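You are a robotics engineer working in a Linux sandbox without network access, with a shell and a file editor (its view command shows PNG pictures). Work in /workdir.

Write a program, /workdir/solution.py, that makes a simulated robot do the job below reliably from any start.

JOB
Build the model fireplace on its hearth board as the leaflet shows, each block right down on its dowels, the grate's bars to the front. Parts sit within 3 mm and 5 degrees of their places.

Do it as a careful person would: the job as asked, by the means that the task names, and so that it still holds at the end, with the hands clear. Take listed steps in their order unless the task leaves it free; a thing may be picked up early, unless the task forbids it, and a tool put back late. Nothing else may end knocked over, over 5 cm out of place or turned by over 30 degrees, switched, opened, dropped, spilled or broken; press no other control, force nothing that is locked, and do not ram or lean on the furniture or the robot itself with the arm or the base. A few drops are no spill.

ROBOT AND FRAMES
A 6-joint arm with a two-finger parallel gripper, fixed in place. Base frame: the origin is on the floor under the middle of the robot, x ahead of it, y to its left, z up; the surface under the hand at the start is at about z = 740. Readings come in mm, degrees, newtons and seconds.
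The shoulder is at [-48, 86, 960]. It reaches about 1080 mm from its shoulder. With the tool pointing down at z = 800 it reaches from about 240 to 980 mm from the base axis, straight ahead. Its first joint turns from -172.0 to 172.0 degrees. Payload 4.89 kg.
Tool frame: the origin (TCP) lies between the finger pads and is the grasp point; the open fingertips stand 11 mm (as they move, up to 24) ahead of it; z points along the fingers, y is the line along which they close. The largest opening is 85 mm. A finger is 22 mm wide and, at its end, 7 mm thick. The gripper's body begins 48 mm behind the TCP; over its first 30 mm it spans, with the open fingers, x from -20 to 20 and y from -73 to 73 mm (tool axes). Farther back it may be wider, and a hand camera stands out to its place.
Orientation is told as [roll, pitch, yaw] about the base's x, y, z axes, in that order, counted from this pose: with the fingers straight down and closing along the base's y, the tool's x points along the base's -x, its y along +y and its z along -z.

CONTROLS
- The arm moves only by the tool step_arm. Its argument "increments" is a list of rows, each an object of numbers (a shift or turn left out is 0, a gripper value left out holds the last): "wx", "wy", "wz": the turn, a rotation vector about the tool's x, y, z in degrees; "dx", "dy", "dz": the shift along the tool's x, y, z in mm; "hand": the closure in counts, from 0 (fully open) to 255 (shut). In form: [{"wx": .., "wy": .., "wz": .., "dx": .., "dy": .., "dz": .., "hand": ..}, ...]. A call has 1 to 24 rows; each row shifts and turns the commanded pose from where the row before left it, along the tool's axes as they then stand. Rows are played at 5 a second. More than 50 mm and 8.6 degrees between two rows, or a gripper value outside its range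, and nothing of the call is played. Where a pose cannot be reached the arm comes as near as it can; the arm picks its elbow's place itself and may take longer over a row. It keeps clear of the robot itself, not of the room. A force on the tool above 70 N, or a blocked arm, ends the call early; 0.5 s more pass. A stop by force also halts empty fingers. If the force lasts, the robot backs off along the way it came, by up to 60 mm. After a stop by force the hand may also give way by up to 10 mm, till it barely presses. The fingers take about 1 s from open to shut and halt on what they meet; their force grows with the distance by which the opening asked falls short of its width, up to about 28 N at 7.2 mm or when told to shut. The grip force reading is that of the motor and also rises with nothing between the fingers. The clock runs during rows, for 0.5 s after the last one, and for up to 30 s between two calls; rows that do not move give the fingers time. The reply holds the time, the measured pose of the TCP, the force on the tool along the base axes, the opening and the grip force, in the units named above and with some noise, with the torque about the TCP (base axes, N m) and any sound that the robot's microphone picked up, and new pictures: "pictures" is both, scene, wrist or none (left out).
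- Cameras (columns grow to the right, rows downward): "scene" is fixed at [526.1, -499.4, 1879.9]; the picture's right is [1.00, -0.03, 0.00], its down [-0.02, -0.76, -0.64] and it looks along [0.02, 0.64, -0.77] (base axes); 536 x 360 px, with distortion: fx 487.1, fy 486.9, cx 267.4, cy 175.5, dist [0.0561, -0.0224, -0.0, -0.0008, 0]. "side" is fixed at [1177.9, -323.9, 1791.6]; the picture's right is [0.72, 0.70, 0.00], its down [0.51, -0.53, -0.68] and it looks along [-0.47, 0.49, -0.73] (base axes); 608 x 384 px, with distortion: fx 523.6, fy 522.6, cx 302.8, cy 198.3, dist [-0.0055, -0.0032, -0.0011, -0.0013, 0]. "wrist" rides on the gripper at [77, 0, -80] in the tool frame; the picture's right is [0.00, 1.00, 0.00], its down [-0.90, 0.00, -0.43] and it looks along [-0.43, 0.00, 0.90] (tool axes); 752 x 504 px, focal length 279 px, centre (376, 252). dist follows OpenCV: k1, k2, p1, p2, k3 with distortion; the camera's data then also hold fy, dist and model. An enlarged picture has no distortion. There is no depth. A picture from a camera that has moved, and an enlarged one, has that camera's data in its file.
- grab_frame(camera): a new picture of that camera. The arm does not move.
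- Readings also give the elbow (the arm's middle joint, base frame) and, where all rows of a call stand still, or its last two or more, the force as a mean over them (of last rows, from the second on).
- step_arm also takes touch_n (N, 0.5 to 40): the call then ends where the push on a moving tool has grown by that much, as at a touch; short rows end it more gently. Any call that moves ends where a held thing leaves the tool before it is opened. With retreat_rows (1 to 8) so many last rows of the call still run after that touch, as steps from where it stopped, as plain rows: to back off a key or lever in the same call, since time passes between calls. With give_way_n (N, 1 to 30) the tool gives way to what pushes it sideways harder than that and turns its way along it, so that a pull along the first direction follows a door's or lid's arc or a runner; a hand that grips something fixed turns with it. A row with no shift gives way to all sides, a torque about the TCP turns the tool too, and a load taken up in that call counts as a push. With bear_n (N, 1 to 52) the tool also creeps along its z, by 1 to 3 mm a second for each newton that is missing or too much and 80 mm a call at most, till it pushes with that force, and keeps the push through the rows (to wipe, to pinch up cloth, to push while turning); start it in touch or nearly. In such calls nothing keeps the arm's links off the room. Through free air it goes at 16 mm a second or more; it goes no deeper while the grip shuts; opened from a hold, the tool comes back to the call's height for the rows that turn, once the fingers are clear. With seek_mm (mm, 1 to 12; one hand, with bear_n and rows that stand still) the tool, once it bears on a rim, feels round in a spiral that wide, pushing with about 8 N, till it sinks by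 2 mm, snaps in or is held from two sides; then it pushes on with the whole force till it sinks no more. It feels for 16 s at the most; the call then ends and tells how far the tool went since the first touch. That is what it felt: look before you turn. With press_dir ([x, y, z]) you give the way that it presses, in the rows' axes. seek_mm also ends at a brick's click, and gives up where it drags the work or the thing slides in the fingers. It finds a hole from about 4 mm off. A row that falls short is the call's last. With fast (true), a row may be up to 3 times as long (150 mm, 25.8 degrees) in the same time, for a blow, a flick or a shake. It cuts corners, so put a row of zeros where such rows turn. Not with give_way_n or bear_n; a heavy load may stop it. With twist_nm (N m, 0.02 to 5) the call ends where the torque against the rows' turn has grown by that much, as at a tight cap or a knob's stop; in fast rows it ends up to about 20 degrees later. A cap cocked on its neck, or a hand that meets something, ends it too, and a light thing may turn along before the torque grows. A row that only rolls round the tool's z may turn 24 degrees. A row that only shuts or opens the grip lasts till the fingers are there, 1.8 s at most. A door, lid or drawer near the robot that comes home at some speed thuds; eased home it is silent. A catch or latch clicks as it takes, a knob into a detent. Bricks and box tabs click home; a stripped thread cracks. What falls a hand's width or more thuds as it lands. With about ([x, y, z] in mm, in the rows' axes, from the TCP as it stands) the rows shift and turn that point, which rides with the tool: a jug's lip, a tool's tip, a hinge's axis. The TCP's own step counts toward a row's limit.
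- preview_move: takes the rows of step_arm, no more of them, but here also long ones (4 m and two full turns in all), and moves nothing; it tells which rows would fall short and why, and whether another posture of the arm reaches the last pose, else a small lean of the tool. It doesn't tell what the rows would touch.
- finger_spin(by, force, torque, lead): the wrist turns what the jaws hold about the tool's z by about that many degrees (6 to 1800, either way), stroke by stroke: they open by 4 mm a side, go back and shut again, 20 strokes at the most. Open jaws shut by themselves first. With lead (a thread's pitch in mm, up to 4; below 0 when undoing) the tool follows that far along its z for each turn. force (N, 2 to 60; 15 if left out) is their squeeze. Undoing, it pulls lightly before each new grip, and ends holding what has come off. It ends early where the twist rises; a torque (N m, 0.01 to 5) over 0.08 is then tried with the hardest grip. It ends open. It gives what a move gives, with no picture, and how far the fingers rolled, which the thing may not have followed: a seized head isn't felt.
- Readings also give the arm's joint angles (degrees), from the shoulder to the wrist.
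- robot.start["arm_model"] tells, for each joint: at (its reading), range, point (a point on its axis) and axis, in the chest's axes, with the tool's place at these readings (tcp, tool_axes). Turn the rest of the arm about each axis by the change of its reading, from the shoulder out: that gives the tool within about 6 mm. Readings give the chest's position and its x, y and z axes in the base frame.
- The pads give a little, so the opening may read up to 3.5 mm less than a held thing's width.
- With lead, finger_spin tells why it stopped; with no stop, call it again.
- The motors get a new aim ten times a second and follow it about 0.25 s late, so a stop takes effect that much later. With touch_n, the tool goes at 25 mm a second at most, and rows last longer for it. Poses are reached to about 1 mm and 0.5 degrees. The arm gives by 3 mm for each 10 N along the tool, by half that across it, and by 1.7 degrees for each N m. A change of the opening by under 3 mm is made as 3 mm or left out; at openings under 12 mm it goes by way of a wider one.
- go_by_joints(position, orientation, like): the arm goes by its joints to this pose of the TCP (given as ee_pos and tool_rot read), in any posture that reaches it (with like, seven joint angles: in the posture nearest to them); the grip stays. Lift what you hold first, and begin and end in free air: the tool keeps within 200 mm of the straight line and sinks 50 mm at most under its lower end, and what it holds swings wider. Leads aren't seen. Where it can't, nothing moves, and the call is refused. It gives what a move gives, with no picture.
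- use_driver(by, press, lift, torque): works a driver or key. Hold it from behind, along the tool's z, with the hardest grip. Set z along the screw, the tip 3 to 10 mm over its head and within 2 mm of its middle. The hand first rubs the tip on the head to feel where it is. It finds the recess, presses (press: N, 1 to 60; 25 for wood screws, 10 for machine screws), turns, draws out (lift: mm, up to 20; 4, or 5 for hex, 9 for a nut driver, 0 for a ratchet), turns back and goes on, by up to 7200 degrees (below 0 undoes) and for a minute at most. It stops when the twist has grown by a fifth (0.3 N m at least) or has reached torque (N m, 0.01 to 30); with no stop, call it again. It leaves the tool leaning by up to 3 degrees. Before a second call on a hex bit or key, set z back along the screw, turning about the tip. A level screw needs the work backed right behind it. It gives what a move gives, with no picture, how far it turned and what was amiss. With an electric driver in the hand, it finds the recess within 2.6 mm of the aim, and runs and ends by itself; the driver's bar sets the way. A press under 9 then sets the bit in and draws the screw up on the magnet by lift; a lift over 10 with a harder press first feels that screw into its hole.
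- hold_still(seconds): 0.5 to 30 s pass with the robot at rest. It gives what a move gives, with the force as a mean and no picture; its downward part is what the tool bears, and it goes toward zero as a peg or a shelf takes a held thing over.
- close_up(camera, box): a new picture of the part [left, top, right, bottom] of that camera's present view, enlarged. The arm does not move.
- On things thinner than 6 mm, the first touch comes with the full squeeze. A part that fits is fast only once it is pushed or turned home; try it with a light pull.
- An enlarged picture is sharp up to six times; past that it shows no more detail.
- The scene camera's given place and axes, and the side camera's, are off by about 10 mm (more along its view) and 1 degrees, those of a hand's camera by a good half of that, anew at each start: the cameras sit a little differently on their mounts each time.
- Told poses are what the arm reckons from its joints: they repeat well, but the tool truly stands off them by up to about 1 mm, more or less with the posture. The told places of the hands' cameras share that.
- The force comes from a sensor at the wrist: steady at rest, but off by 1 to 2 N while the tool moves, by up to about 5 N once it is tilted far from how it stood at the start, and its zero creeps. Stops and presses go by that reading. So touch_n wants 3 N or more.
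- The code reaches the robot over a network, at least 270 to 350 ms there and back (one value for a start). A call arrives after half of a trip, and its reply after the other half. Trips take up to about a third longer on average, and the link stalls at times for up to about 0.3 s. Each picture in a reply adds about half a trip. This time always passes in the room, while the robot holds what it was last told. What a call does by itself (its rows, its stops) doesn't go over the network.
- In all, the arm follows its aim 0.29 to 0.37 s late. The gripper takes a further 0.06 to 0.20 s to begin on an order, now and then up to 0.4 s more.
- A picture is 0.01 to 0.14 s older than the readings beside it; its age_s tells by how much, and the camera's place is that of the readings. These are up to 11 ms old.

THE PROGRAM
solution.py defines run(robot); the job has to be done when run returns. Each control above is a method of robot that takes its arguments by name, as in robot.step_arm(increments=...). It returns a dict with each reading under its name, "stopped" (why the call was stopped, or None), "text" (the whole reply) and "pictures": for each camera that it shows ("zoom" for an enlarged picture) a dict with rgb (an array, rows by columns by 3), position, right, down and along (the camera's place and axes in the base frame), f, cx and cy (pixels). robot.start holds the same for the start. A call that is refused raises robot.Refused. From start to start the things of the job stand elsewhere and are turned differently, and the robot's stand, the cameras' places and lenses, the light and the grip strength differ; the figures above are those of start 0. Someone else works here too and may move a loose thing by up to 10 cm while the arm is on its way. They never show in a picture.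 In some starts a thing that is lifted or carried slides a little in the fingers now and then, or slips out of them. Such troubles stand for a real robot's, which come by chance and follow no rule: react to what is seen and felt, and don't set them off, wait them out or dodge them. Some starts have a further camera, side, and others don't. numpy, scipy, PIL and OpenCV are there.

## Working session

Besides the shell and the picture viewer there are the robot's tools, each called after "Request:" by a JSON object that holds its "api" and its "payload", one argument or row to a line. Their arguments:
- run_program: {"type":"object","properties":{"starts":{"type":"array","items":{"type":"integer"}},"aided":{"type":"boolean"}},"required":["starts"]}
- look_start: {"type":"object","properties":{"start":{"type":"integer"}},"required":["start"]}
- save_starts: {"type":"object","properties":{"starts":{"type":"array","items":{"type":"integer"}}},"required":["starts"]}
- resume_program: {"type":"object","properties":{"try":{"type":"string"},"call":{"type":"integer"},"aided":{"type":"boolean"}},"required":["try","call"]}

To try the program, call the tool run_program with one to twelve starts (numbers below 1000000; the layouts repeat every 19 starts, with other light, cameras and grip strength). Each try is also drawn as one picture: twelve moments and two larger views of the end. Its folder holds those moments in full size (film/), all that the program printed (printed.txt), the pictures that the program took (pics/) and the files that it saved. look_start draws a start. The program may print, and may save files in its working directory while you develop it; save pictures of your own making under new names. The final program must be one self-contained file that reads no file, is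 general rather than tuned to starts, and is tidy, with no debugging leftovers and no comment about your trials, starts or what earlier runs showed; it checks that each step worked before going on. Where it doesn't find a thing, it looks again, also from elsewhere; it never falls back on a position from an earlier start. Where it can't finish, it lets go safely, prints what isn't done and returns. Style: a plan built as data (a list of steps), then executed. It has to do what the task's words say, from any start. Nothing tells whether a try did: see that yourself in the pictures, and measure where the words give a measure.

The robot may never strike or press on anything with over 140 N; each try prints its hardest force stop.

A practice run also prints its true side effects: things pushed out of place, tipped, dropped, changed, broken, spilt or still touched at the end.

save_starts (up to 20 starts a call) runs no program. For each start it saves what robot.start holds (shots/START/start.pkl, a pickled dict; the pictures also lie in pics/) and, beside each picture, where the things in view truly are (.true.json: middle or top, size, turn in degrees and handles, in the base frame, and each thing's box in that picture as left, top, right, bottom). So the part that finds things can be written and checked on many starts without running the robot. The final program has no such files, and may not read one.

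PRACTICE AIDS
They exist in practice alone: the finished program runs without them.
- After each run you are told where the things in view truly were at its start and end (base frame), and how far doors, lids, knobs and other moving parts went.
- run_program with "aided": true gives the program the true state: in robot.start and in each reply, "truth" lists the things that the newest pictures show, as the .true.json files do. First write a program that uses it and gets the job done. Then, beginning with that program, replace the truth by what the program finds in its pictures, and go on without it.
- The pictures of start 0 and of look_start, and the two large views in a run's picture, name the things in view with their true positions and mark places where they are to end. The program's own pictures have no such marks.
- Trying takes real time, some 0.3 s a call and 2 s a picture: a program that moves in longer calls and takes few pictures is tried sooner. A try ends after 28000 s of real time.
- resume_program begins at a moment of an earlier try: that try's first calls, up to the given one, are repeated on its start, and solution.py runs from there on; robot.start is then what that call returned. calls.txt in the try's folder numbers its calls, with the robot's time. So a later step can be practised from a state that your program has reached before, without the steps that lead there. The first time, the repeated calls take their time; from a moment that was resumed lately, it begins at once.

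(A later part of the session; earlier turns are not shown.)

```bash
cd /workdir && cat src/30_arm.py src/40_vision.py
```

```text
# ---------------------------------------------------------------- the arm

OPEN = 85.2
CAMERA = np.array([76.0, 0.0, -81.0])
CAMERA_HOUSING = Boxes.of(box(46, 99, -24, 24, -135, -64))


def tip_length(width):
    """How far the fingertips stand ahead of the TCP at an opening."""
    return float(np.interp(width, [0, 18, 35, 45, 55, 65, 75, OPEN],
                           [24.0, 24.3, 23.2, 21.9, 20.0, 17.7, 14.7, 11.0]))


@functools.lru_cache(maxsize=None)
def hand_shape(shut, wide):
    """The gripper in the tool's frame, as the fingers go between two openings."""
    tip, back, inner, outer = tip_length(shut), tip_length(wide), shut / 2, wide / 2
    knuckle = np.interp(wide, [0, 30, 65, OPEN], [64, 68, 71, 77])
    finger = [box(-11, 11, inner, outer + 7.5, back - 20, tip),
              box(-9, 9, inner, outer + 13, back - 37, tip - 12),
              box(-20, 20, inner, outer + 31, -60, tip - 37)]
    body = [box(-24, 24, -knuckle, knuckle, -110, -48), box(-66, 46, -46, 46, -290, -78)]
    fingers = [Solid("hand", corners(b), pose(rz=turn)) for b in finger for turn in (0, 180)]
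    return Kind("hand", (0, 0, 0), fingers + [Solid("hand", corners(b)) for b in body])


class Kinematics:
    """Closed-form posture of the arm, with its lengths taken from the robot's own model."""

    def __init__(self, start):
        model = start["arm_model"]
        points, axes = np.array(model["point"]) + start["chest position"], np.array(model["axis"])
        self.origin = points[0]
        self.upper, self.fore = (np.linalg.norm(np.cross(points[a] - points[b], axes[1]))
                                 for a, b in [(1, 3), (3, 4)])
        self.link = (points[6] - points[5]) @ -axes[5]
        self.offset = (points[5] - points[0]) @ axes[1]
        self.tool = (np.array(start["ee_pos"]) - points[5]) @ axes[6]
        self.roll_limit = model["range"][6][1] - 3.0

    def posture(self, t):
        """The first and last joints' angles and the places of the others; None if out of reach."""
        wrist = t[:3, 3] - self.tool * t[:3, 2]
        rel = wrist - self.origin
        radius = np.hypot(rel[0], rel[1])
        if radius < 2 * self.offset:
            return None
        turn = np.arctan2(rel[1], rel[0]) - np.arcsin(self.offset / radius)
        across = np.array([-np.sin(turn), np.cos(turn), 0.0])
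        if abs(across @ t[:3, 2]) > 0.87:
            return None
        link = unit(np.cross(t[:3, 2], across))
        reach = wrist - self.link * link - self.offset * across - self.origin
        length = np.linalg.norm(reach)
        roll = np.degrees(np.arctan2(link @ t[:3, 1], -link @ t[:3, 0]))
        if not 280 < length < self.upper + self.fore - 5 or abs(roll) > self.roll_limit:
            return None
        along = (self.upper ** 2 - self.fore ** 2 + length ** 2) / (2 * length)
        elbow = (along * reach + np.sqrt(self.upper ** 2 - along ** 2) * np.cross(reach, across)) / length
        return dict(turn=np.degrees(turn), roll=roll, across=across, joints=[
            self.origin + elbow, self.origin + reach, wrist - self.link * link, wrist])

    def links(self, t):
        """Boxes round the forearm, the wrist and the camera; None if the pose is out of reach."""
        posture = self.posture(t)
        if posture is None:
            return None
        poses, halves = np.tile(np.eye(4), (3, 1, 1)), np.full((3, 3), 58.0)
        for k, (a, b) in enumerate(itertools.pairwise(posture["joints"])):
            along = unit(b - a)
            side = unit(np.cross(along, posture["across"] if k != 1 else [0, 0, 1]))
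            poses[k, :3] = np.stack([along, side, np.cross(along, side), (a + b) / 2], 1)
            halves[k, 0] += np.linalg.norm(b - a) / 2
        return Boxes.joined([Boxes(poses, halves), CAMERA_HOUSING.at(t)])

    def span(self, a, b):
        """Two poses as rows for tool_poses, turned the way round that the last joint allows."""
        ends = [self.posture(a), self.posture(b)]
        first = np.r_[a[:3, 3], tool_angles(a)]
        change = np.r_[b[:3, 3] - a[:3, 3], wrapped(tool_angles(b) - first[3:])]
        if None not in ends:
            wanted = (ends[1]["turn"] - ends[1]["roll"]) - (ends[0]["turn"] - ends[0]["roll"])
            change[3] = wanted + wrapped(change[3] - wanted)
        return np.array([first, first + change])

    @staticmethod
    def rows(stops, step):
        """How many of the arm's rows it takes from each stop to the next."""
        change = np.diff(stops, axis=0)
        return np.maximum(np.linalg.norm(change[:, :3], axis=1) / step, np.abs(change[:, 3:]).sum(1) / 8.2)

    def through(self, stops, step):
        """Evenly spaced poses through rows for tool_poses; None if any is out of reach."""
        marks = np.r_[0, np.cumsum(self.rows(stops, step) + 1e-6)]
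        evenly = np.linspace(0, marks[-1], int(marks[-1]) + 2)[1:]
        path = list(tool_poses(np.stack([np.interp(evenly, marks, column) for column in stops.T], 1)))
        return path if all(self.posture(t) for t in path) else None

    def sweep(self, a, b, step=40.0):
        return self.through(self.span(a, b), step)


class Arm:
    """Turns poses into rows, and keeps track of the commanded pose and of the grip."""

    def __init__(self, robot):
        self.robot = robot
        self.kinematics = Kinematics(robot.start)
        self.reading = robot.start
        self.aim = self.at

    @property
    def at(self):
        roll, pitch, yaw = self.reading["tool_rot"]
        return tool_pose(self.reading["ee_pos"], yaw, -pitch, roll)

    @property
    def width(self):
        return self.reading["width"]

    def _call(self, rows, **options):
        try:
            self.reading = self.robot.step_arm(increments=rows, **options)
        except self.robot.Refused as refusal:
            raise Trouble(f"a move was refused: {refusal}") from refusal
        return self.reading["stopped"]

    def play(self, path, **options):
        """Go through the poses. Returns why the arm stopped early, or None."""
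        start = self.aim
        for first in range(0, len(path), 24):
            chunk = path[first:first + 24]
            steps = [numbers(inverse(a) @ b) for a, b in zip([self.aim] + chunk, chunk)]
            rows = [dict(zip(("dx", "dy", "dz", "wx", "wy", "wz"), map(float, s))) for s in steps]
            stopped = self._call(rows, **options)
            if stopped or apart(chunk[-1], self.at)[0] > 20:
                self.aim = self.at
                return stopped or "the arm fell short"
            self.aim = chunk[-1]
        drift = numbers(inverse(self.aim) @ self.at)
        self.aim = self.aim @ pose(*(drift * min(0.4, apart(start, self.aim)[0] / 300)))
        return None

    def line(self, target, step=40.0):
        path = self.kinematics.sweep(self.aim, target, step)
        if path is None:
            raise Trouble("a pose is out of reach")
        return path

    def follow(self, path):
        """Go through poses in free air."""
        if path is None:
            raise Trouble("there is no free way for the hand")
        stopped = self.play(path)
        if stopped:
            raise Trouble(stopped)

    def go(self, target, step=40.0):
        self.follow(self.line(target, step))

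    def lower(self, depth, force=4.0, step=1.0):
        """Go straight down till the push has grown by a force. Returns whether it did."""
        start, before = self.aim, self.at
        stopped = self.play(self.line(raised(start, -depth), step), touch_n=force)
        if stopped:
            self.aim = raised(start, self.at[2, 3] - before[2, 3])
        elif self.at[2, 3] > self.aim[2, 3] + 1.5:
            self.go(raised(self.aim, self.at[2, 3] - self.aim[2, 3]))
        return bool(stopped)

    def settle(self, target):
        """Come down exactly to a pose, making up on the last few mm for the play in the joints."""
        path = self.line(raised(target, 3), 3)
        for height in (3, 2, 1, 0):
            stopped = self.play(path, touch_n=8)
            if stopped:
                raise Trouble(stopped)
            error = numbers(inverse(self.at) @ raised(target, height))
            path = [raised(self.aim @ pose(*(0.8 * error)), -1)]

    def set_width(self, width):
        counts = int(np.clip(round((OPEN - width) * 255 / OPEN), 0, 255))
        self._call([dict(hand=counts)])


# ---------------------------------------------------------------- pictures

def log_colour(rgb, blur=0.8):
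    logs = np.log(cv2.GaussianBlur(rgb.astype(np.float32), (0, 0), blur) + 8)
    yellow = logs[..., 1] - logs[..., 2]
    return np.dstack([yellow, logs[..., 0] - logs[..., 1] - 0.42 * yellow, logs[..., 1]])


def shades(colour):
    """Colours in units that mix in a straight line across a blurred edge."""
    yellow, red, light = np.moveaxis(np.asarray(colour, np.float32), -1, 0)
    r, g, b = np.exp(light + red + 0.42 * yellow), np.exp(light), np.exp(light - yellow)
    return np.stack([(g - b) / 0.1, (r - g - 0.42 * (g - b)) / 0.08, g / 0.25], -1)


def disc(size):
    return cv2.getStructuringElement(cv2.MORPH_ELLIPSE, (size, size))


@dataclass
class Camera:
    """What is learnt about the wrist camera: its mount's error, its lens and the table's colour."""

    mount: np.ndarray = field(default_factory=lambda: np.eye(4))
    zoom: float = 0.9985
    wood: np.ndarray = None

    def learn_wood(self, pictures):
        colours = np.vstack([log_colour(p["rgb"])[::4, ::4].reshape(-1, 3) for p in pictures])
        wood = (colours[:, 0] > 0.22) & (np.abs(colours[:, 1]) < 0.13) & (colours[:, 2] > 4.3)
        if wood.mean() < 0.02:
            raise Trouble("the table is not in sight")
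        self.wood = np.median(colours[wood], axis=0)


class View:
    """A wrist picture, with the hand as it stood."""

    def __init__(self, camera, picture, hand=None):
        self.camera = camera
        self.hand = hand
        self.focal = picture["f"]
        self.centre = np.array([picture["cx"], picture["cy"]]) - 0.5
        self.shape = np.array(picture["rgb"].shape[1::-1])
        left, _, right = np.linalg.svd(np.stack([picture[k] for k in ("right", "down", "along")], 1))
        self.told = pose(*picture["position"])
        self.told[:3, :3] = left @ right
        self.colour = (log_colour(picture["rgb"]) - camera.wood).astype(np.float32)
        self.shades = shades(self.colour)

    @property
    def pose(self):
        return self.told @ self.camera.mount

    def pixels(self, points):
        seen = apply(inverse(self.pose), points)
        return seen[..., :2] / np.maximum(seen[..., 2:], 1.0) * self.focal * self.camera.zoom + self.centre

    def rays(self, pixels):
        flat = (pixels - self.centre) / (self.focal * self.camera.zoom)
        return unit(np.c_[flat, np.ones(len(flat))]) @ self.pose[:3, :3].T

    def shows(self, pixels, border=0):
        return ((pixels >= border) & (pixels <= self.shape - 1 - border)).all(-1)

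    def scale(self, point):
        """Pixels to a mm at a point."""
        return self.focal / max(apply(inverse(self.pose), point)[2], 1.0)

    @staticmethod
    def sample(image, pixels, outside=0):
        grid = pixels.reshape(len(pixels), -1, 2).astype(np.float32)
        found = cv2.remap(image, grid, None, cv2.INTER_LINEAR, borderValue=(outside,) * 4)
        return found.reshape(pixels.shape[:-1] + image.shape[2:])

    def bare_table(self):
        """The pixels that show the table top."""
        yellow, red, light = cv2.split(self.colour)
        wood = (np.abs(yellow) < 0.12) & (np.abs(red) < 0.06) & (light > -0.7)
        if wood.mean() > 0.1:
            yellow, red, light = (c - np.median(c[wood]) for c in (yellow, red, light))
        size = 2 * int(self.focal / 65) + 1
        groove = cv2.morphologyEx(light, cv2.MORPH_BLACKHAT, disc(size))
        glare = 0.45 * np.maximum(light, 0)
        other = (yellow < -0.12 - glare) | (yellow > 0.4) | (red > 0.13) | (light < -0.95) | (groove > 0.14)
        return 1 - cv2.morphologyEx(other.astype(np.uint8), cv2.MORPH_CLOSE, disc(size))

    def silhouette(self, things):
        mask = np.zeros(self.shape[::-1], np.uint8)
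        back = inverse(self.pose)
        for thing in things:
            for solid in thing.kind.solids:
                points = apply(back @ thing.pose, solid.points)
                near, far = points[points[:, 2] < 20], points[points[:, 2] >= 20]
                if len(far):
                    share = (20 - near[:, None, 2:]) / (far[:, 2:] - near[:, None, 2:])
                    cut = (near[:, None] + share * (far - near[:, None])).reshape(-1, 3)
                    pixels = self.pixels(apply(self.pose, np.vstack([far, cut])))
                    cv2.fillConvexPoly(mask, cv2.convexHull(pixels.round().astype(np.int32)), 1)
        return mask

    def unexplained(self, things):
        """The pixels that show neither the bare table, which comes first, nor any of the things."""
        table, *others = things
        size = 2 * int(self.focal / 130) + 1
        known = cv2.dilate(self.silhouette(others + ([self.hand] if self.hand else [])), disc(size))
        return cv2.erode(self.silhouette([table]), disc(3 * size)) & (1 - known) & (1 - self.bare_table)

    def cast(self, pixels, things):
        """The solid that each pixel shows (None for the background), and how far off it is."""
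        rays = self.rays(pixels)
        nearest = np.full(len(rays), np.inf)
        solids = np.full(len(rays), None)
        low, high = pixels.min(0), pixels.max(0)
        for thing in things + ([self.hand] if self.hand else []):
            outline = self.pixels(thing.points)
            if (outline.max(0) < low).any() or (outline.min(0) > high).any():
                continue
            back = inverse(thing.pose)
            origin, turned_rays = apply(back, self.pose[:3, 3]), rays @ back[:3, :3].T
            for solid in thing.kind.solids:
                depth = solid.hit(origin, turned_rays)
                solids[depth < nearest] = solid
                nearest = np.minimum(nearest, depth)
        return solids, nearest

    def edges(self, blur):
        """For each pixel how clear an edge it lies on, and that edge's direction at twice its angle."""
        smooth = cv2.GaussianBlur(self.colour * np.float32([2, 2, 1]), (0, 0), blur)
        across, down = (cv2.Sobel(smooth, -1, dx, 1 - dx, scale=blur / 8) for dx in (1, 0))
        both = np.dstack([(across ** 2 - down ** 2).sum(2), 2 * (across * down).sum(2)])
        strength = np.sqrt(np.linalg.norm(both, axis=2, keepdims=True))
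        return both / (strength + 1e-6) / (strength + 0.05)

    def lines(self):
        return self.edges(self.focal / 280)


def finishes(solids):
    return np.array([s.finish if s else "stone" for s in solids])


def shades_of(solids):
    return shades([FINISH[name] for name in finishes(solids)])


@dataclass
class Outline:
    """Points on a part's visible edges, and where the picture shows those edges."""

    view: View
    points: np.ndarray
    normals: np.ndarray
    contrast: np.ndarray
    hollow: np.ndarray
    marks: np.ndarray = None
    found: np.ndarray = None

    @classmethod
    def of(cls, view, thing, others):
        points, normals, owners = [], [], []
        spacing = np.clip(max(thing.kind.size) * view.scale(thing.middle) / 6, 3, 7)
        for solid in thing.kind.solids:
            pixels = view.pixels(apply(thing.pose, solid.points))
            ring = cv2.convexHull(pixels.astype(np.float32), returnPoints=False)[:, 0]
            sides = pixels[np.roll(ring, -1)] - pixels[ring]
            counts = np.linalg.norm(sides, axis=1) / (1.5 if solid.finish == "hole" else spacing)
            due = np.cumsum(np.minimum(counts, 24)).round().astype(int)
            for a, b, along, count in zip(ring, np.roll(ring, -1), sides, np.diff(due, prepend=0)):
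                share = (np.arange(count)[:, None] + 0.5) / max(count, 1)
                points += list(solid.points[a] + share * (solid.points[b] - solid.points[a]))
                normals += [unit(np.array([along[1], -along[0]]))] * count
                owners += [solid] * count
        points, normals = np.reshape(points, (-1, 3)), np.reshape(normals, (-1, 2))
        pixels = view.pixels(apply(thing.pose, points))
        keep = view.shows(pixels, 3)
        if not keep.any():
            return cls(view, points[keep], normals[keep], points[keep], keep[keep])
        beside = np.vstack([pixels - 0.8 * normals, pixels + 1.5 * normals])
        inner, outer = np.split(view.cast(beside, [thing] + others)[0], 2)
        contrast = shades_of(outer) - shades_of(inner)
        keep &= (inner == np.array(owners)) & (finishes(outer) != "hand")
        keep &= np.linalg.norm(contrast, axis=1) > 1.2
        return cls(view, points[keep], normals[keep], contrast[keep], finishes(inner)[keep] == "hole")

    def search(self, at, reach):
        """Look along each normal for the change of colour that is due there; a hole may be light or dark."""
        pixels = self.view.pixels(apply(at, self.points))
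        steps = np.arange(-np.ceil(reach) - 1, np.ceil(reach) + 1.5)
        tangents = self.normals[:, ::-1] * [1, -1]
        grid = (pixels[:, None, None] + steps[:, None, None] * self.normals[:, None, None]
                + np.array([-1.0, 0.0, 1.0])[:, None] * tangents[:, None, None])
        colour = View.sample(self.view.shades, grid, np.nan).mean(2)
        profile = np.einsum("nsc,nc->ns", colour, unit(self.contrast))
        rise = np.nan_to_num(profile[:, 2:] - profile[:, :-2])
        rise /= np.linalg.norm(self.contrast, axis=1, keepdims=True)
        rise[self.hollow] = 2 * np.abs(rise[self.hollow])
        best = np.argmax(rise * np.exp(-0.7 * (steps[1:-1] / reach) ** 2), axis=1)
        best = np.clip(best, 1, rise.shape[1] - 2)
        before, peak, after = (rise[np.arange(len(best)), best + k] for k in (-1, 0, 1))
        bend = np.minimum(before - 2 * peak + after, -1e-6)
        offset = steps[best + 1] + np.clip(0.5 * (before - after) / bend, -1, 1)
        self.marks = pixels + offset[:, None] * self.normals
        self.found = (peak > 0.12) & (peak >= before) & (peak >= after)

    def misfit(self, at):
        """How far the found edges lie from the part's edges, in pixels."""
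        error = ((self.view.pixels(apply(at, self.points)) - self.marks) * self.normals).sum(1)
        return error[self.found]


def outlines(views, thing, others, reach):
    """The thing's outline in each view that shows it, sought within reach (mm)."""
    seen = [Outline.of(view, thing, others) for view in views]
    seen = [o for o in seen if len(o.points) >= 6]
    for outline in seen:
        outline.search(thing.pose, max(reach * outline.view.scale(thing.middle), 2.5))
    return seen


def support(seen, thing, tolerance):
    """The share of the due edges that the pictures show within tolerance (mm); holes count double."""
    near = due = 0
    for outline in seen:
        weights = 1 + outline.hollow
        limit = max(1.2, tolerance * outline.view.scale(thing.middle))
        near += weights[outline.found] @ (np.abs(outline.misfit(thing.pose)) < limit)
        due += weights.sum()
    return near / max(due, 12)


def solve(errors, spread, softness):
    """Robust Gauss-Newton for a few numbers, each held near zero by its spread."""
    values = np.zeros(len(spread))
    for _ in range(5):
        now = errors(values)
        slope = np.stack([(errors(values + step) - now) / 1e-3 for step in 1e-3 * np.eye(len(spread))], 1)
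        weight = 1 / (softness ** 2 + now ** 2)
        hold = 1 / np.square(spread)
        values -= np.linalg.solve((slope.T * weight) @ slope + np.diag(hold),
                                  (slope.T * weight) @ now + hold * values)
    return values


LEVEL = (10, 10, 0, 0, 0, 15)
ANYHOW = (3, 3, 3, 3, 3, 3)


def fit(views, thing, others, reaches=(6, 3, 1.5, 0.8), freedom=LEVEL):
    """The thing moved onto its edges in the views, and how well they bear it out.

    freedom tells how far it may shift along and turn about the base's axes.
    """
    free = np.flatnonzero(freedom)
    pivot = pose(*thing.middle)
    held = inverse(pivot) @ thing.pose
    total = np.zeros(6)

    def placed(change):
        values = total.copy()
        values[free] += change
        return pivot @ pose(*values) @ held

    for reach in reaches:
        seen = outlines(views, thing, others, reach)
        if sum(o.found.sum() for o in seen) < 8:
            return thing, 0.0
        softness = max(0.5, reach * np.mean([o.view.scale(thing.middle) for o in seen]) / 4)
        total[free] += solve(lambda change: np.concatenate([o.misfit(placed(change)) for o in seen]),
                             np.array(freedom, float)[free], softness)
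        thing = Thing(thing.kind, placed(0.0))
    reach = max(reaches[-1], 1.5)
    return thing, support(outlines(views, thing, others, reach), thing, 0.6 * reach)


def calibrate(camera, views, hearth, others, rise):
    """Fit the camera's mount and the hearth's pose, its height within rise, to several views."""
    seen = []
    for reach in (16, 10, 6, 3, 1.5, 1, 0.8):
        seen = outlines(views, hearth, others, reach)
        if len(seen) < 3:
            return hearth, 0.0
        mount, zoom, at = camera.mount, camera.zoom, hearth.pose

        def errors(change):
            camera.mount, camera.zoom = mount @ pose(*change[:6]), zoom + change[6] / 100
            hearth.pose = at @ pose(*change[7:10], rz=change[10])
            return np.concatenate([o.misfit(hearth.pose) for o in seen])

        errors(solve(errors, [5, 5, 8, 0.6, 0.6, 0.6, 0.02, 10, 10, rise, 3],
                     max(0.5, reach / 2)))
    return hearth, support(seen, hearth, 0.5)


PALM = np.cos(np.radians(63))


class Imprint:
    """The edges that a part shows as it is gripped; by them it is followed in the fingers."""

    def __init__(self, view, part):
        edges = view.edges(1.5)
        strength = np.linalg.norm(edges, axis=2)
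        fingers = Thing(Kind("fingers", (0, 0, 0), view.hand.kind.solids[:6]), view.hand.pose)
        inside = cv2.dilate(view.silhouette([part]), disc(9)) > cv2.dilate(view.silhouette([fingers]), disc(5))
        peaks = inside & (strength >= cv2.dilate(strength, disc(5))) & (strength > 0.25)
        pixels = np.argwhere(peaks)[np.argsort(-strength[peaks])[:600], ::-1].astype(float)
        pixels = pixels[view.rays(pixels) @ view.hand.pose[:3, 2] > PALM]
        if len(pixels) < 30:
            raise Trouble(f"the {part.kind.name} can't be seen in the fingers")
        inward = unit(view.pixels(part.middle) - pixels)
        depth = np.full(len(pixels), np.inf)
        for step in range(0, 12, 2):
            depth = np.where(np.isinf(depth), view.cast(pixels + step * inward, [part])[1], depth)
        pixels, depth = pixels[np.isfinite(depth)], depth[np.isfinite(depth)]
        self.points = apply(inverse(view.hand.pose), view.pose[:3, 3] + view.rays(pixels) * depth[:, None])
        self.edges = View.sample(edges, pixels)
        self.rig = inverse(view.pose) @ view.hand.pose
        middle = self.points.mean(0)
        sight = middle - inverse(self.rig)[:3, 3]
        self.frame = pose(*middle, ry=np.degrees(np.arctan2(sight[0], sight[2])))

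    def slides(self, values):
        """Shifts across and along the line of sight and turns between the pads, as poses of the tool."""
        turns = {angle: pose(ry=angle) for angle in np.unique(values[:, 2])}
        poses = np.array([turns[angle] for angle in values[:, 2]])
        poses[:, [0, 2], 3] = values[:, :2]
        return self.frame @ poses @ inverse(self.frame)

    def likeness(self, view, edges, values, stride=1):
        """How well a view shows the imprint after each slide; the grip's own picture would give 1."""
        poses = view.pose @ self.rig @ self.slides(values)
        points = self.points[::stride] @ poses[:, :3, :3].transpose(0, 2, 1) + poses[:, None, :3, 3]
        found = View.sample(edges, view.pixels(points))
        return (found * self.edges[::stride]).sum((1, 2)) / np.square(self.edges[::stride]).sum()

    def slide(self, view):
        """How the part has moved along the pads, in the tool's frame, and how sure that is."""
        sharp = view.edges(1.5)
        grid = np.array(list(itertools.product(np.arange(-8, 12, 0.5), np.arange(-9, 16, 1.5), range(-14, 15))))
        rough = self.likeness(view, cv2.GaussianBlur(sharp, (0, 0), 2.5), grid, 1 + len(self.points) // 200)
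        best = np.vstack([np.zeros(3), grid[np.argsort(-rough)[:12]]])
        around = np.array(list(itertools.product((0, -1, 1), (0, -3, 3), (0, -2, 2))))
        for step in (0.2, 0.2, 0.2, 0.1, 0.1, 0.1, 0.05, 0.05, 0.025, 0.025):
            tried = best[:, None] + step * around
            scores = self.likeness(view, sharp, tried.reshape(-1, 3)).reshape(len(best), -1)
            best = tried[np.arange(len(best)), scores.argmax(1)]
        still = self.likeness(view, sharp, np.zeros((1, 3)))[0]
        slide = self.slides(best)[scores.max(1).argmax()] if scores.max() > 1.08 * still else np.eye(4)
        return slide, scores.max()
```

```bash
cd /workdir && cat src/45_search.py
```

```text
# ---------------------------------------------------------------- finding things

GLIMPSE, FAINT, SURE, CLEAR = 0.3, 0.42, 0.5, 0.6


class Grid:
    """A level grid round a frame's origin, onto which pictures are laid at any height."""

    def __init__(self, frame, length, depth, cell):
        self.cell = cell
        self.shape = int(length / cell), int(depth / cell)
        self.frame = frame @ pose(-length / 2, -depth / 2)

    def lay(self, view, image, height=0.0, outside=0):
        seen = inverse(view.pose) @ raised(self.frame, height)
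        focal = view.focal * view.camera.zoom
        lens = np.array([[focal, 0, view.centre[0]], [0, focal, view.centre[1]], [0, 0, 1]])
        warp = lens @ (seen[:3, [0, 1, 3]] * [self.cell, self.cell, 1])
        return cv2.warpPerspective(image.astype(np.float32), warp, self.shape, borderValue=outside,
                                   flags=cv2.INTER_NEAREST | cv2.WARP_INVERSE_MAP)

    def place(self, column, row, turn):
        return self.frame @ pose(column * self.cell, row * self.cell, rz=turn)

    def outline(self, mask):
        """The pose, length and width of the least rectangle round a mask."""
        (column, row), (length, width), turn = cv2.minAreaRect(cv2.findNonZero(mask.astype(np.uint8)))
        if length < width:
            length, width, turn = width, length, turn + 90
        return self.place(column, row, turn), (length + 1) * self.cell, (width + 1) * self.cell

    def rectangles(self, area, length, width, count, rim=np.inf, edges=None):
        """The poses at which a rectangle, or its rim alone, best fits a map of areas and one of edges."""
        reach = int((np.hypot(length, width) / 2 + 12) / self.cell)
        x, y = np.mgrid[-reach:reach + 1, -reach:reach + 1][::-1] * self.cell
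        turns = np.arange(0, 180, np.clip(300 / max(length, width), 2, 15))
        size = [fft.next_fast_len(n + reach) for n in area.shape]
        maps = [fft.fft2(m, size) for m in ([area] if edges is None else [area, edges])]
        best, turn = np.zeros((2, *area.shape), np.float32)
        for angle in turns:
            c, s = np.cos(np.radians(angle)), np.sin(np.radians(angle))
            along, across = np.abs(c * x + s * y) - length / 2, np.abs(c * y - s * x) - width / 2
            out = np.maximum(along, across)
            inner, outer, line = (out < -1) & (out > -rim), (out > 2) & (out < 9), np.exp(-(out / self.cell) ** 2)
            kernels = [inner / inner.sum() - 0.6 * outer / outer.sum(),
                       2 * line / line.sum() * np.sign(along - across) * complex(c, -s) ** 2]
            score = fft.ifft2(sum(m * fft.fft2(k.astype(np.complex64), size) for m, k in zip(maps, kernels)))
            score = score.real[reach:, reach:][:area.shape[0], :area.shape[1]]
            turn[score > best] = angle
            best = np.maximum(best, score)
        for _ in range(count):
            _, score, _, (column, row) = cv2.minMaxLoc(best)
            if score > 0.25:
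                yield self.place(column, row, turn[row, column])
            cv2.circle(best, (column, row), int((min(length, width) / 4 + 4) / self.cell), 0, -1)


def blobs(mask, least):
    """The connected pieces of a mask with at least so many cells, the largest first."""
    count, labels, stats, _ = cv2.connectedComponentsWithStats(mask.astype(np.uint8))
    areas = stats[:, cv2.CC_STAT_AREA]
    return [labels == k for k in sorted(range(1, count), key=lambda k: -areas[k]) if areas[k] >= least]


def find_table(views, height):
    """The table and the walls round it, from the wood that the views show."""
    grid = Grid(pose(400, 0, height), 2400, 2400, 4.0)
    votes = sum(grid.lay(view, view.bare_table) for view in views)
    pieces = blobs(cv2.morphologyEx(np.uint8(votes > 0), cv2.MORPH_OPEN, disc(21)), 1500)
    if not pieces:
        raise Trouble("the table is not in sight")
    at, length, depth = grid.outline(np.any(pieces, axis=0))
    if at[:3, 1] @ at[:3, 3] < 0:
        at = at @ pose(rz=180)
    return [Thing(kind, at) for kind in furniture(length, depth)]


def ground(things, points):
    """The height of the topmost thing under each point; the table comes first."""
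    probes = Boxes([pose(*point[:2]) for point in points], np.zeros((len(points), 3)))
    return np.maximum(probes.lifts(Boxes.joined([t.boxes for t in things])), things[0].pose[2, 3])


def best_views(views, point, count):
    """The views that show a point largest and most nearly from above."""
    showing = [v for v in views if v.shows(v.pixels(point), 15)]
    return sorted(showing, key=lambda v: -v.scale(point) * unit(v.pose[:3, 3] - point)[2] ** 4)[:count]


def find_hearth(views, table, kind):
    """The hearth board by its red rim, and its front by the slab that lies on it."""
    grid = Grid(table.pose, *table.kind.size[:2], 4.0)
    fits = []
    for view in views:
        rim = (view.colour[..., 1] > 0.06) & (view.colour[..., 0] > -0.05)
        for at in grid.rectangles(grid.lay(view, rim, HEARTH.size[2]), *HEARTH.size[:2], 1, rim=20):
            fits += [fit([view], Thing(kind, at @ pose(rz=turn)), [table], (10, 6, 3, 1.5),
                         (10, 10, 8, 1, 1, 5)) for turn in (0, 180)]
    hearth, sure = max(fits, key=lambda f: f[1], default=(None, 0))
    if sure < SURE:
        raise Trouble("the hearth board is not in sight")
    return Thing(kind, pose(*hearth.pose[:2, 3], table.pose[2, 3], rz=heading(hearth.pose[:, 0])))


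class Fall:
    """The search for a fallen part: many poses, each let down on what is there, are tried on the views."""

    STRIDE = 4

    def __init__(self, views, known, kind, place):
        self.known, self.kind, self.place = known[:1] + known[2:], kind, place
        self.views = sorted(best_views(views, place, len(views)), key=lambda view: -view.scale(place))[:6]
        self.maps = [self.evidence(view) for view in self.views]
        self.grid = Grid(pose(*place[:2]), 480, 480, 4.0)
        cells = [self.grid.place(column, row, 0)[:3, 3] for row, column in np.ndindex(self.grid.shape)]
        self.ground = cv2.erode(np.float32(ground(self.known, cells)).reshape(self.grid.shape), disc(3))
        marks = np.array(list(itertools.product((-1, -0.8, -0.4, 0, 0.4, 0.8, 1), repeat=3)))
        marks = marks[np.isin((np.abs(marks) == 1).sum(1), (1, 2))]
        self.points, self.outward = marks * kind.size / 2, np.trunc(marks)
        on_edge = np.abs(self.outward).sum(1) == 2
        spans = np.where(self.outward, 1, np.array(kind.size) / 5).prod(1)
        self.area, self.length = spans * ~on_edge, spans * on_edge
        self.along = (self.outward == 0) * on_edge[:, None]

    def evidence(self, view):
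        """Coarse maps: the odds for the part against what is known there, that thing's distance, and edges."""
        rows, columns = np.mgrid[0:view.shape[1]:self.STRIDE, 0:view.shape[0]:self.STRIDE]
        solids, depth = view.cast(np.c_[columns.ravel(), rows.ravel()].astype(float), self.known)
        names = finishes(solids)
        colour = cv2.blur(view.colour, (self.STRIDE,) * 2)[rows, columns].reshape(-1, 3)

        def like(finish):
            return np.exp(-0.5 * np.square((colour - finish) / [0.1, 0.07, 0.55]).sum(1))

        usual = like([FINISH[name] for name in names])
        own = np.max([like(FINISH[name]) for name in set(finishes(self.kind.solids)) - {"wood", "log", "hole"}], 0)
        odds = (own - usual) / (own + usual + 0.05) * (np.isfinite(depth) & ~np.isin(names, ("hand", "paper")))
        edges = cv2.GaussianBlur(view.edges(2.0), (0, 0), 2.0)[rows, columns]
        return np.float32(np.dstack([np.c_[odds, np.minimum(depth, 2000)].reshape(edges.shape), edges]))

    def tried(self, poses):
        """Let poses of the part's middle down till they touch. Returns how far the views bear each out."""
        turns, total = poses[:, :3, :3].transpose(0, 2, 1), np.zeros(len(poses))
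        points = self.points @ turns + poses[:, None, :3, 3]
        cells = apply(inverse(self.grid.frame), points)[..., :2] / self.grid.cell
        rise = (View.sample(self.ground, cells.round()) - points[..., 2]).max(1)
        poses[:, 2, 3] += rise
        points[..., 2] += rise[:, None]
        for view, maps in zip(self.views, self.maps):
            sight = view.pose[:3, 3] - points
            distance = np.linalg.norm(sight, axis=2)
            facing = (sight @ poses[:, :3, :3] * self.outward).max(2) / distance
            pixels = view.pixels(points)
            odds, depth, *edge = np.moveaxis(View.sample(maps, pixels / self.STRIDE), 2, 0)
            x, y = np.moveaxis(unit(view.pixels(points + self.along @ turns) - pixels), 2, 0)
            lined = edge[0] * (y * y - x * x) - edge[1] * 2 * x * y
            seen = (facing > 0) & (distance < depth + 6)
            total = total + (seen * facing * odds) @ self.area + 8 * (seen * lined) @ self.length
        return total

    def likeliest(self, spread):
        """The pose of the part's bulk, by random steps uphill from many beginnings."""
        random = np.random.default_rng(0)
        rests = itertools.islice(itertools.cycle(self.kind.all_rests), 2000)
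        poses = np.array([pose(rz=random.uniform(0, 360)) @ rest for rest in rests] * 2)
        poses[2000:, :3, :3] = Rotation.random(2000, random).as_matrix()
        poses[:, :3, 3] = self.place + random.normal(0, spread, (len(poses), 3))
        scores = np.concatenate([self.tried(some) for some in np.split(poses, 4)])
        for keep, reach in zip(np.geomspace(200, 10, 24).astype(int), np.geomspace(10, 1, 24)):
            steps = random.normal(0, reach, (800 // keep * keep, 6))
            steps[:keep] = steps[random.random(steps.shape) < 0.5] = 0
            poses = np.tile(poses[np.argsort(-scores)[:keep]], (800 // keep, 1, 1))
            poses[:, :3, :3] = Rotation.from_rotvec(1.5 * steps[:, 3:], True).as_matrix() @ poses[:, :3, :3]
            poses[:, :3, 3] += steps[:, :3]
            scores = self.tried(poses).reshape(-1, keep)
            poses, scores = poses[scores.argmax(0) * keep + np.arange(keep)], scores.max(0)
        return poses[scores.argmax()] @ pose(*-self.kind.body.mean(0))


class Survey:
    """What stands on the table, from the space that the views leave when the bare top is cut away."""

    LEVELS = [*range(0, 88, 4), *range(88, 200, 12)]

    def __init__(self, views, known, likely):
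        self.views, self.known, self.likely = [], list(known), list(likely)
        self.table = known[0]
        self.grid = Grid(self.table.pose, *self.table.kind.size[:2], 2.0)
        self.heights = np.full(self.grid.shape[::-1], self.LEVELS[-1])
        self.add(views)

    def add(self, views):
        self.views += views
        for view in views:
            bare = cv2.erode(view.bare_table, disc(3))
            for below, height in itertools.pairwise(self.LEVELS):
                self.heights[(self.heights >= height) & (self.grid.lay(view, bare, height) > 0)] = below

    def unexplained(self, height):
        """For each cell, how many views show something unknown at a height."""
        return sum(self.grid.lay(v, v.unexplained(self.known), height) for v in self.views)

    def layer(self, height, beside):
        """At a height: the share of the views that show something unknown, and their edges there."""
        area, edges, count = 0, 0, 0.5
        for view in self.views:
            free = 1 - view.silhouette(beside + [view.hand])
            laid = self.grid.lay(view, np.dstack([view.lines, view.unexplained(self.known), free]), height)
            turn = np.exp(2j * np.radians(heading(view.pose[:3, 0] @ self.grid.frame[:3, :3])))
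            edges = edges + (laid[..., 0] - 1j * laid[..., 1]) * laid[..., 3] * np.complex64(turn)
            area, count = area + laid[..., 2], count + laid[..., 3]
        return area / count, edges / count

    def match(self, kind, guesses, least=SURE, count=3, reaches=(6, 3, 1.5, 1)):
        """The guess that the pictures bear out best, fitted to them; None if they bear out none."""
        things = [t for t in self.likely if t.kind is kind] + [Thing(kind, at) for at in guesses]
        fits = [fit(best_views(self.views, t.middle, count), t, self.known, reaches) for t in things]
        taken = Boxes.joined([t.boxes for t in self.known[2:]])
        for thing, sure in sorted(fits, key=lambda f: -f[1]):
            if sure > least and thing.boxes.gap(taken) > -DOWEL - 1:
                note_sure(thing, sure)
                self.known.append(thing)
                return thing
        return None

    def guesses(self, kind):
        """Where a part that stands upright may be, by its top face."""
        length, width, height = kind.size
        area, edges = self.layer(height, self.known[2:])
        return [at @ pose(rz=turn) for at in self.grid.rectangles(area, length, width, 3, edges=edges)
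                for turn in range(0, 360 // len(kind.turns), 180 if abs(length - width) > 8 else 90)]

    def locate(self, kind, place):
        """Roughly where a part lies that has fallen far or near from a place."""
        return Fall(self.views, self.known, kind, place).likeliest(75)[:3, 3]

    def propose(self, kind, place):
        """Add how a part most likely lies at a place to the poses that are worth trying."""
        fall = Fall(self.views, self.known, kind, place)
        at, views, known = fall.likeliest(35), fall.views[:4], fall.known
        part, sure = max((fit(views, Thing(kind, at @ flip), known, (4, 2, 1.5, 1), ANYHOW)
                          for flip in kind.flips), key=lambda f: f[1])
        level = moved(lying(kind, part.pose), np.r_[part.middle[:2], ground(known, [part.middle])])
        flat, flat_sure = fit(views, Thing(kind, level), known, (2, 1.5, 1))
        note("fallen " + kind.name, None, part, sure, [10 * flat_sure, *part.pose[2, :3] * 10])
        self.likely.append(flat if apart(level, part.pose)[1] < 4 and flat_sure > 0.7 * sure else part)

    def find_fixtures(self):
        """The roll of tape, and the leaflet by the front of its foot, as the table behind it can't be seen."""
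        length, depth, _ = LEAFLET.size
        feet = [at @ pose(rz=turn) @ pose(y=depth / 4) for turn in (0, 180)
                for at in self.grid.rectangles(np.float32(self.heights > 0), length, depth / 2, 3)]
        self.match(LEAFLET, feet, SURE, 8, (14, 8, 4))
        self.match(TAPE, self.guesses(TAPE), SURE, 3, (14, 8, 4, 2))

    def leftovers(self, views=2):
        """The spots where at least so many views show something unknown."""
        unknown = np.uint8((self.heights > 0) & (self.unexplained(6) >= views))
        return blobs(cv2.morphologyEx(cv2.morphologyEx(unknown, cv2.MORPH_CLOSE, disc(3)), cv2.MORPH_OPEN, disc(5)), 30)

    def clutter(self):
        """Boxes round whatever else stands on the table."""
        solids = []
        for blob in self.leftovers():
            for low, high in [(0, 30), (30, 60), (60, 90), (90, 200)]:
                if (blob & (self.heights > low)).sum() > 20:
                    at, length, width = self.grid.outline(blob & (self.heights > low))
                    solids.append(Solid("stone", corners(block(length + 10, width + 10, high)), at))
        return [Thing(Kind("clutter", (0, 0, 0), solids), np.eye(4))] if solids else []
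```

```bash
cd /workdir && cat src/50_room.py
```

```text
# ---------------------------------------------------------------- ways through the room

OVER_LOOSE_PARTS = 125.0
CARRY_STEP = 25.0
WAYPOINTS = [(0.1, 0), (0.35, 0), (0.35, 0.5), (0.35, 1), (0.6, 0.6), (0.6, 1), (0.8, 1)]


class Room:
    """What is known to stand where, and the ways of the hand through it."""

    def __init__(self, kinematics):
        self.kinematics = kinematics
        self.table = self.walls = self.hearth = None
        self.fixtures, self.loose = [], []

    def changed(self, without, added=()):
        """The room as it would be with one loose part gone and others come."""
        room = copy.copy(self)
        room.loose = [t for t in self.loose if t is not without] + list(added)
        return room

    def things(self, *without):
        known = [self.table, self.walls, self.hearth] + self.fixtures + self.loose
        return [t for t in known if t is not None and t not in without]

    def obstacles(self, *without, berth=0.0):
        return Boxes.joined([t.boxes.grown(t.kind.margin + berth * t.kind.berth)
                             for t in self.things(*without)])

    def inside(self, points):
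        """How far points lie within the table's edges."""
        local = apply(inverse(self.table.pose), points)
        return (self.table.kind.body[1, :2] - np.abs(local[..., :2])).min(-1)

    def on_hearth(self, part):
        """Whether a loose part lies over the slab, or over what is built on it."""
        return part.boxes.lifts(SLAB.boxes.at(self.hearth.pose).grown(5)).max() > -np.inf

    def clearance(self, path, shape, obstacles):
        """The least room round the arm and a shape in the tool's frame, over some poses."""
        links = [self.kinematics.links(t) for t in path]
        if None in links:
            return -np.inf
        return Boxes.joined(links + [shape.at(path)]).gap(obstacles)

    def hover(self, at, shape):
        """How far the tool has to rise from a pose to be free to travel; None if it can't."""
        links = self.kinematics.links(at)
        for berth in (1, 0.5) if links else ():
            obstacles = self.obstacles(berth=berth)
            height = max(Boxes.joined([links, shape.at(at)]).lifts(obstacles).max() + 2, 0) + 15 * (1 - berth)
            if height < 200 and self.clearance([raised(at, height)], shape, obstacles) > 0:
                return height
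        return None

    def detours(self, a, b, floor):
        """Ways from a to b as lists of poses that keep over a height: low and straight ones first."""
        front = -self.table.pose[:3, 1]

        def lifted(t, height, back):
            inward = -unit(t[:3, 3] * [1, 1, 0])
            t = moved(t, front * back + [0, 0, max(height - t[2, 3], 0)])
            shifts = (moved(t, inward * pull) for pull in range(0, 200, 20))
            return next((s for s in shifts if self.kinematics.posture(s)), t)

        if min(a[2, 3], b[2, 3]) > floor or apart(a, b)[0] < 130:
            yield [b]
        level = max(a[2, 3], b[2, 3], floor)
        options = itertools.product((0, 30, 60, 100, 150, 210, 280), (0, 50, 110, 180))
        for up, back in sorted(options, key=lambda o: o[0] + 1.2 * o[1]):
            yield [lifted(a, level + up, 0), lifted(a, level + up, back),
                   lifted(b, level + up, back), lifted(b, level + up, 0), b]
            if back:
                yield [lifted(a, level + up, back), lifted(b, level + up, back), b]

    def route(self, a, b, shape):
        """A free path from a to b, high enough to pass a part that has been moved unseen; None if there is none."""
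        for berth in (1, 0.5):
            obstacles = self.obstacles(berth=berth)
            least = min(0, *(self.clearance([t], shape, obstacles) for t in (a, b))) - 0.5
            for stops in self.detours(a, b, self.table.pose[2, 3] + OVER_LOOSE_PARTS):
                path = []
                for first, last in zip([a] + stops, stops):
                    leg = self.kinematics.sweep(first, last, step=35) if first is not last else []
                    if leg is None or self.clearance([first] + leg, shape, obstacles) < max(least, -15 * berth):
                        break
                    path += leg
                else:
                    return path
        return None

    @staticmethod
    def skims(ends, shape, obstacles):
        """Ways by one waypoint, each as low as the shape can pass, as rows for tool_poses."""
        share = np.linspace(0, 1, 16)[:, None]
        length = np.linalg.norm(ends[1, :2] - ends[0, :2])
        ahead = unit(ends[1, :2] - ends[0, :2] + 1e-6)
        for (along, turned_by), aside in itertools.product(WAYPOINTS, range(-200, 201, 40)):
            via = np.r_[ends[0, :2] + along * length * ahead + aside * ahead[::-1] * [-1, 1],
                        (ends[0] + turned_by * (ends[1] - ends[0]))[2:]]
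            stops = np.vstack([ends[0] + share * (via - ends[0]), via + share[1:] * (ends[1] - via)])
            lifts = shape.at(tool_poses(stops)).lifts(obstacles).reshape(len(stops), -1).max(1)
            needed = np.pad(stops[:, 2] + lifts + 2, 1, mode="edge")
            needed = np.max([needed[:-2], needed[1:-1], needed[2:]], axis=0)
            stops[:, 2] = np.maximum(needed, ends[:, 2].min() - 40)
            if stops[:, 2].max() < ends[:, 2].max() + 200:
                yield np.vstack([ends[0], stops, ends[1]])
                stops[len(share):, 2] = np.maximum(stops[len(share):, 2], ends[1, 2])
                yield np.vstack([ends[0], stops, ends[1]])

    def risk(self, stops, load):
        """What harm a part would do by falling, summed along a way."""
        middles = (stops[1:] + stops[:-1]) / 2
        boxes = load.at(tool_poses(middles))
        centres = boxes.poses[:, :3, 3].reshape(len(middles), -1, 3).mean(1)
        harm = 1 + (centres[:, 2] - self.table.pose[2, 3]) / 40 + np.clip(70 - self.inside(centres), 0, 70) / 3
        for things, weight in [(self.loose + self.fixtures, 6), ([self.hearth], 4)]:
            if things:
                below = boxes.grown(12).lifts(Boxes.joined([t.boxes for t in things])) > -np.inf
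                harm += weight * below.reshape(len(middles), -1).any(1)
        return harm @ self.kinematics.rows(stops, CARRY_STEP)

    def carry(self, a, b, hand, load):
        """A path for a held part that keeps low, and over the bare table where it can."""
        shape, ends = Boxes.joined([hand, load, CAMERA_HOUSING]), self.kinematics.span(a, b)
        ways = [(self.risk(stops, load) / berth ** 0.5, stops, berth) for berth in (1, 0.5)
                for stops in self.skims(ends, shape, self.obstacles(berth=berth))]
        for _, stops, berth in sorted(ways, key=lambda way: way[0]):
            path = self.kinematics.through(stops, CARRY_STEP)
            if path and self.clearance(path[1:], shape, self.obstacles(berth=0.4 * berth)) > 0:
                return path
        return self.route(a, b, shape)


# ---------------------------------------------------------------- grasps

GRIP_PLAY, RELEASE_PLAY = 10, 7
WIDEST = 78.0
PAD = np.array([(x, 0, -z) for x in np.linspace(-10, 10, 9) for z in np.linspace(1, 25, 11)])
TILTS = [0] + [sign * tilt for tilt in (10, 20, 29, 37, 45, 53, 61) for sign in (1, -1)]
MAKESHIFT = 12.0


@dataclass
class Grasp:
    """The tool's pose in a part's frame. If the hand leans as it grips, the part tips into line with it."""

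    tool: np.ndarray
    width: float
    cost: float
    lean: float = 0.0

    def hand(self, play=0):
        return hand_shape(round(self.width), min(round(self.width) + play, round(OPEN))).boxes

    def taking(self, part):
        return part.pose @ self.tool @ pose(z=11) @ pose(rx=self.lean) @ pose(z=-11)


@dataclass
class Move:
    """How a part is taken, where it is put down, and how high the hand hovers at each end."""

    part: Thing
    grasp: Grasp
    target: np.ndarray
    lift: float
    drop: float
    cost: float


def pinches(part, axis, turn):
    """The ways to take a part across one of its axes."""
    kind, at = part.kind, part.pose @ pose(rz=turn)
    width, across = kind.size[axis], at[:3, axis]
    if width > WIDEST or abs(across[2]) > 0.6:
        return
    frame = pose(*part.middle, rz=heading(across) - 90) @ pose(rx=np.degrees(np.arcsin(across[2])))
    half = apply(inverse(frame) @ at, corners(kind.body)).max(0)
    pitch, edge = (8, 9) if part.upright else (np.clip(half[0] / 4, 3, 8), -2)
    reach = max(int((half[0] - edge) // pitch), 0)
    lows = {max(2.2, 2 * half[2] - bite) - half[2] for bite in (26, 18, 12, 8)}
    leans = (0, 6, -6, 11, -11) if half[2] > 3 * half[1] else (0,)
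    to_part, to_body = inverse(part.pose) @ frame, inverse(at) @ frame
    for side, tilt in itertools.product((0, 180), TILTS):
        slant = tool_pose((0, 0, 11 * abs(np.sin(np.radians(tilt)))), side, tilt)
        for along, low in itertools.product(pitch * np.arange(-reach, reach + 1), lows):
            tip = moved(slant, [along, 0, low])
            pad = apply(to_body @ tip, PAD)
            touching = ((pad > kind.body[0]) & (pad < kind.body[1])).all(1)
            if touching.mean() > (0.18 if part.upright else 0.12):
                lever = abs(apply(tip, PAD[touching])[:, 0].mean())
                end_in_sight = half[0] - along * (-1 if side else 1) < 95
                cost = touching.mean() ** -0.5 + lever / 25 + abs(tilt) / 20 + (tilt / 40) ** 2
                for lean in leans:
                    yield Grasp(to_part @ tip @ pose(z=-tip_length(width)), width,
                                cost + abs(lean) / 5 + 0.5 * (not end_in_sight), lean)


def by_dowels(part):
    """The ways to take the lintel by its two dowels, where the hand can't get across it."""
    for side, tilt in itertools.product((90, -90), TILTS):
        height = part.kind.size[2] + 0.4 + 11 * abs(np.sin(np.radians(tilt)))
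        corner = 11 * np.sign(tilt) * np.cos(np.radians(tilt))
        tip = pose(rz=side) @ tool_pose((corner, 0, height), 0, tilt)
        yield Grasp(tip @ pose(z=-tip_length(33)), 33, MAKESHIFT + abs(tilt) / 20)


def grasps(part):
    """The ways to take a part as it stands, the firmest first."""
    turns = (0, 30, 60) if part.kind.round and part.upright else (0,)
    found = [g for turn in turns for axis in range(3) for g in pinches(part, axis, turn)]
    if part.kind is LINTEL and part.upright:
        found += by_dowels(part)
    return sorted(found, key=lambda g: g.cost)


def hanging(kind, held):
    """Boxes round a part in the fingers, with room for it to slide down in them."""
    return kind.boxes.at([held, pose(z=min(kind.size[2] / 4, 12)) @ held])


def over_table(room, poses, hand):
    """Which of the tool's poses point down enough, and keep the hand off the table."""
    boxes = Boxes.joined([hand, CAMERA_HOUSING]).at(poses)
    lowest = boxes.poses[:, 2, 3] - (np.abs(boxes.poses[:, 2, :3]) * boxes.halves).sum(1)
    return (poses[:, 2, 2] < -0.45) & (lowest.reshape(len(poses), -1).min(1) > room.table.pose[2, 3] + 2)


def approach(room, part, at, grasp, play):
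    """The cost and the height of a straight way down to a part; None if there is none."""
    hand = grasp.hand(play)
    if not over_table(room, at[None], hand)[0] or not room.kinematics.posture(at):
        return None
    obstacles = room.obstacles(room.table)
    if room.clearance([at], hand, obstacles) < 1.2:
        return None
    laden = Boxes.joined([hand, hanging(part.kind, inverse(grasp.tool))])
    heights = [room.hover(at, laden), room.changed(None, [part]).hover(at, hand)]
    if None in heights:
        return None
    gap = room.clearance([raised(at, h) for h in np.arange(9, max(heights), 15)], hand, obstacles)
    return (5 / min(gap, 14), max(heights)) if gap >= 1.2 else None


def plan_move(room, part, targets, limit=np.inf):
    """The best way to take a part and put it at one of the targets, given with their costs."""
    best, rest = None, room.changed(part)
    ends = np.reshape([t for _, t in targets], (-1, 4, 4))
    for grasp in grasps(part) if targets else []:
        if grasp.cost + 0.7 >= (best.cost if best else limit):
            break
        at = grasp.taking(part)
        fingers = hand_shape(round(grasp.width) + 2, round(grasp.width) + GRIP_PLAY).boxes
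        usable = list(itertools.compress(targets, over_table(room, ends @ grasp.tool, grasp.hand(RELEASE_PLAY))))
        way = [raised(part.pose @ grasp.tool, height) for height in (0, 10, 20, 30)]
        if not usable or not room.kinematics.posture(at) or fingers.at(way).gap(part.boxes) <= 0:
            continue
        pick = approach(rest, part, at, grasp, GRIP_PLAY)
        for extra, target in usable if pick else []:
            twist = np.ptp(room.kinematics.span(at, target @ grasp.tool)[:, 3]) / 400
            cost, least = grasp.cost + pick[0] + extra + twist, best.cost if best else limit
            put = cost + 0.35 < least and approach(rest, Thing(part.kind, target), target @ grasp.tool,
                                                   grasp, RELEASE_PLAY)
            if put and cost + put[0] < least:
                best = Move(part, grasp, target, pick[1], put[1], cost + put[0])
    return best


def turns_to_go(kind, at):
    """How many quarter turns in the fingers it takes to stand a part up."""
    if abs(at[2, 2]) > 0.7:
        return 0 if at[2, 2] > 0 else 2
    return 1 if kind.size[int(abs(at[2, 0]) > 0.7)] <= WIDEST else 2


def spots(room, part, rests, count=6):
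    """Roomy places all over the table for a part to lie in given ways, with their costs; near ones first."""
    grid = apply(room.table.pose, [(x, y, 0) for x in range(-560, 561, 30) for y in range(-180, 181, 30)])
    reach = np.linalg.norm(grid - room.kinematics.origin, axis=1)
    grid = grid[(reach > 430) & (reach < 850) & (room.inside(grid) > 70)]
    obstacles, found = room.obstacles(part, room.table), []
    for rest, turn in itertools.product(rests, range(-135, 181, 45)):
        targets = [moved(pose(rz=turn) @ rest, point) for point in grid]
        gaps = np.array([part.kind.boxes.at(t).gap(obstacles, 90) for t in targets])
        costs = np.linalg.norm(grid - part.middle, axis=1) / 250 + 30 / np.maximum(gaps, 1) + abs(turn) / 250
        costs[gaps < 20] = np.inf
        for _ in range(count):
            best = costs.argmin()
            if np.isfinite(costs[best]):
                found.append((costs[best], targets[best]))
            costs[np.linalg.norm(grid - grid[best], axis=1) < 100] = np.inf
    return sorted(found, key=lambda f: f[0])


def plan_next(room, part, places):
    """The move that brings a part to one of its places or, as it lies, a quarter turn nearer upright."""
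    if part.upright:
        return plan_move(room, part, places, MAKESHIFT)
    better = [rest for rest in part.kind.all_rests if np.abs(rest[2, :3]).max() > 0.999
              and turns_to_go(part.kind, rest) < max(turns_to_go(part.kind, part.pose), 1)]
    return plan_move(room, part, spots(room, part, better))


def plan_aside(room, part, places):
    """The move that takes a part out of the way, onto the table."""
    return plan_next(room, part, []) or plan_move(room, part, spots(room, part, [lying(part.kind, part.pose)]))


def plan_shift(room, part, places):
    """The move that lays a part somewhere else, as it is, so that its next move can be made."""
    for cost, target in spots(room, part, [lying(part.kind, part.pose)], 5):
        move = plan_move(room, part, [(cost, target)])
        there = Thing(part.kind, target)
        if move and plan_next(room.changed(part, [there]), there, places):
            return move
    return None
```

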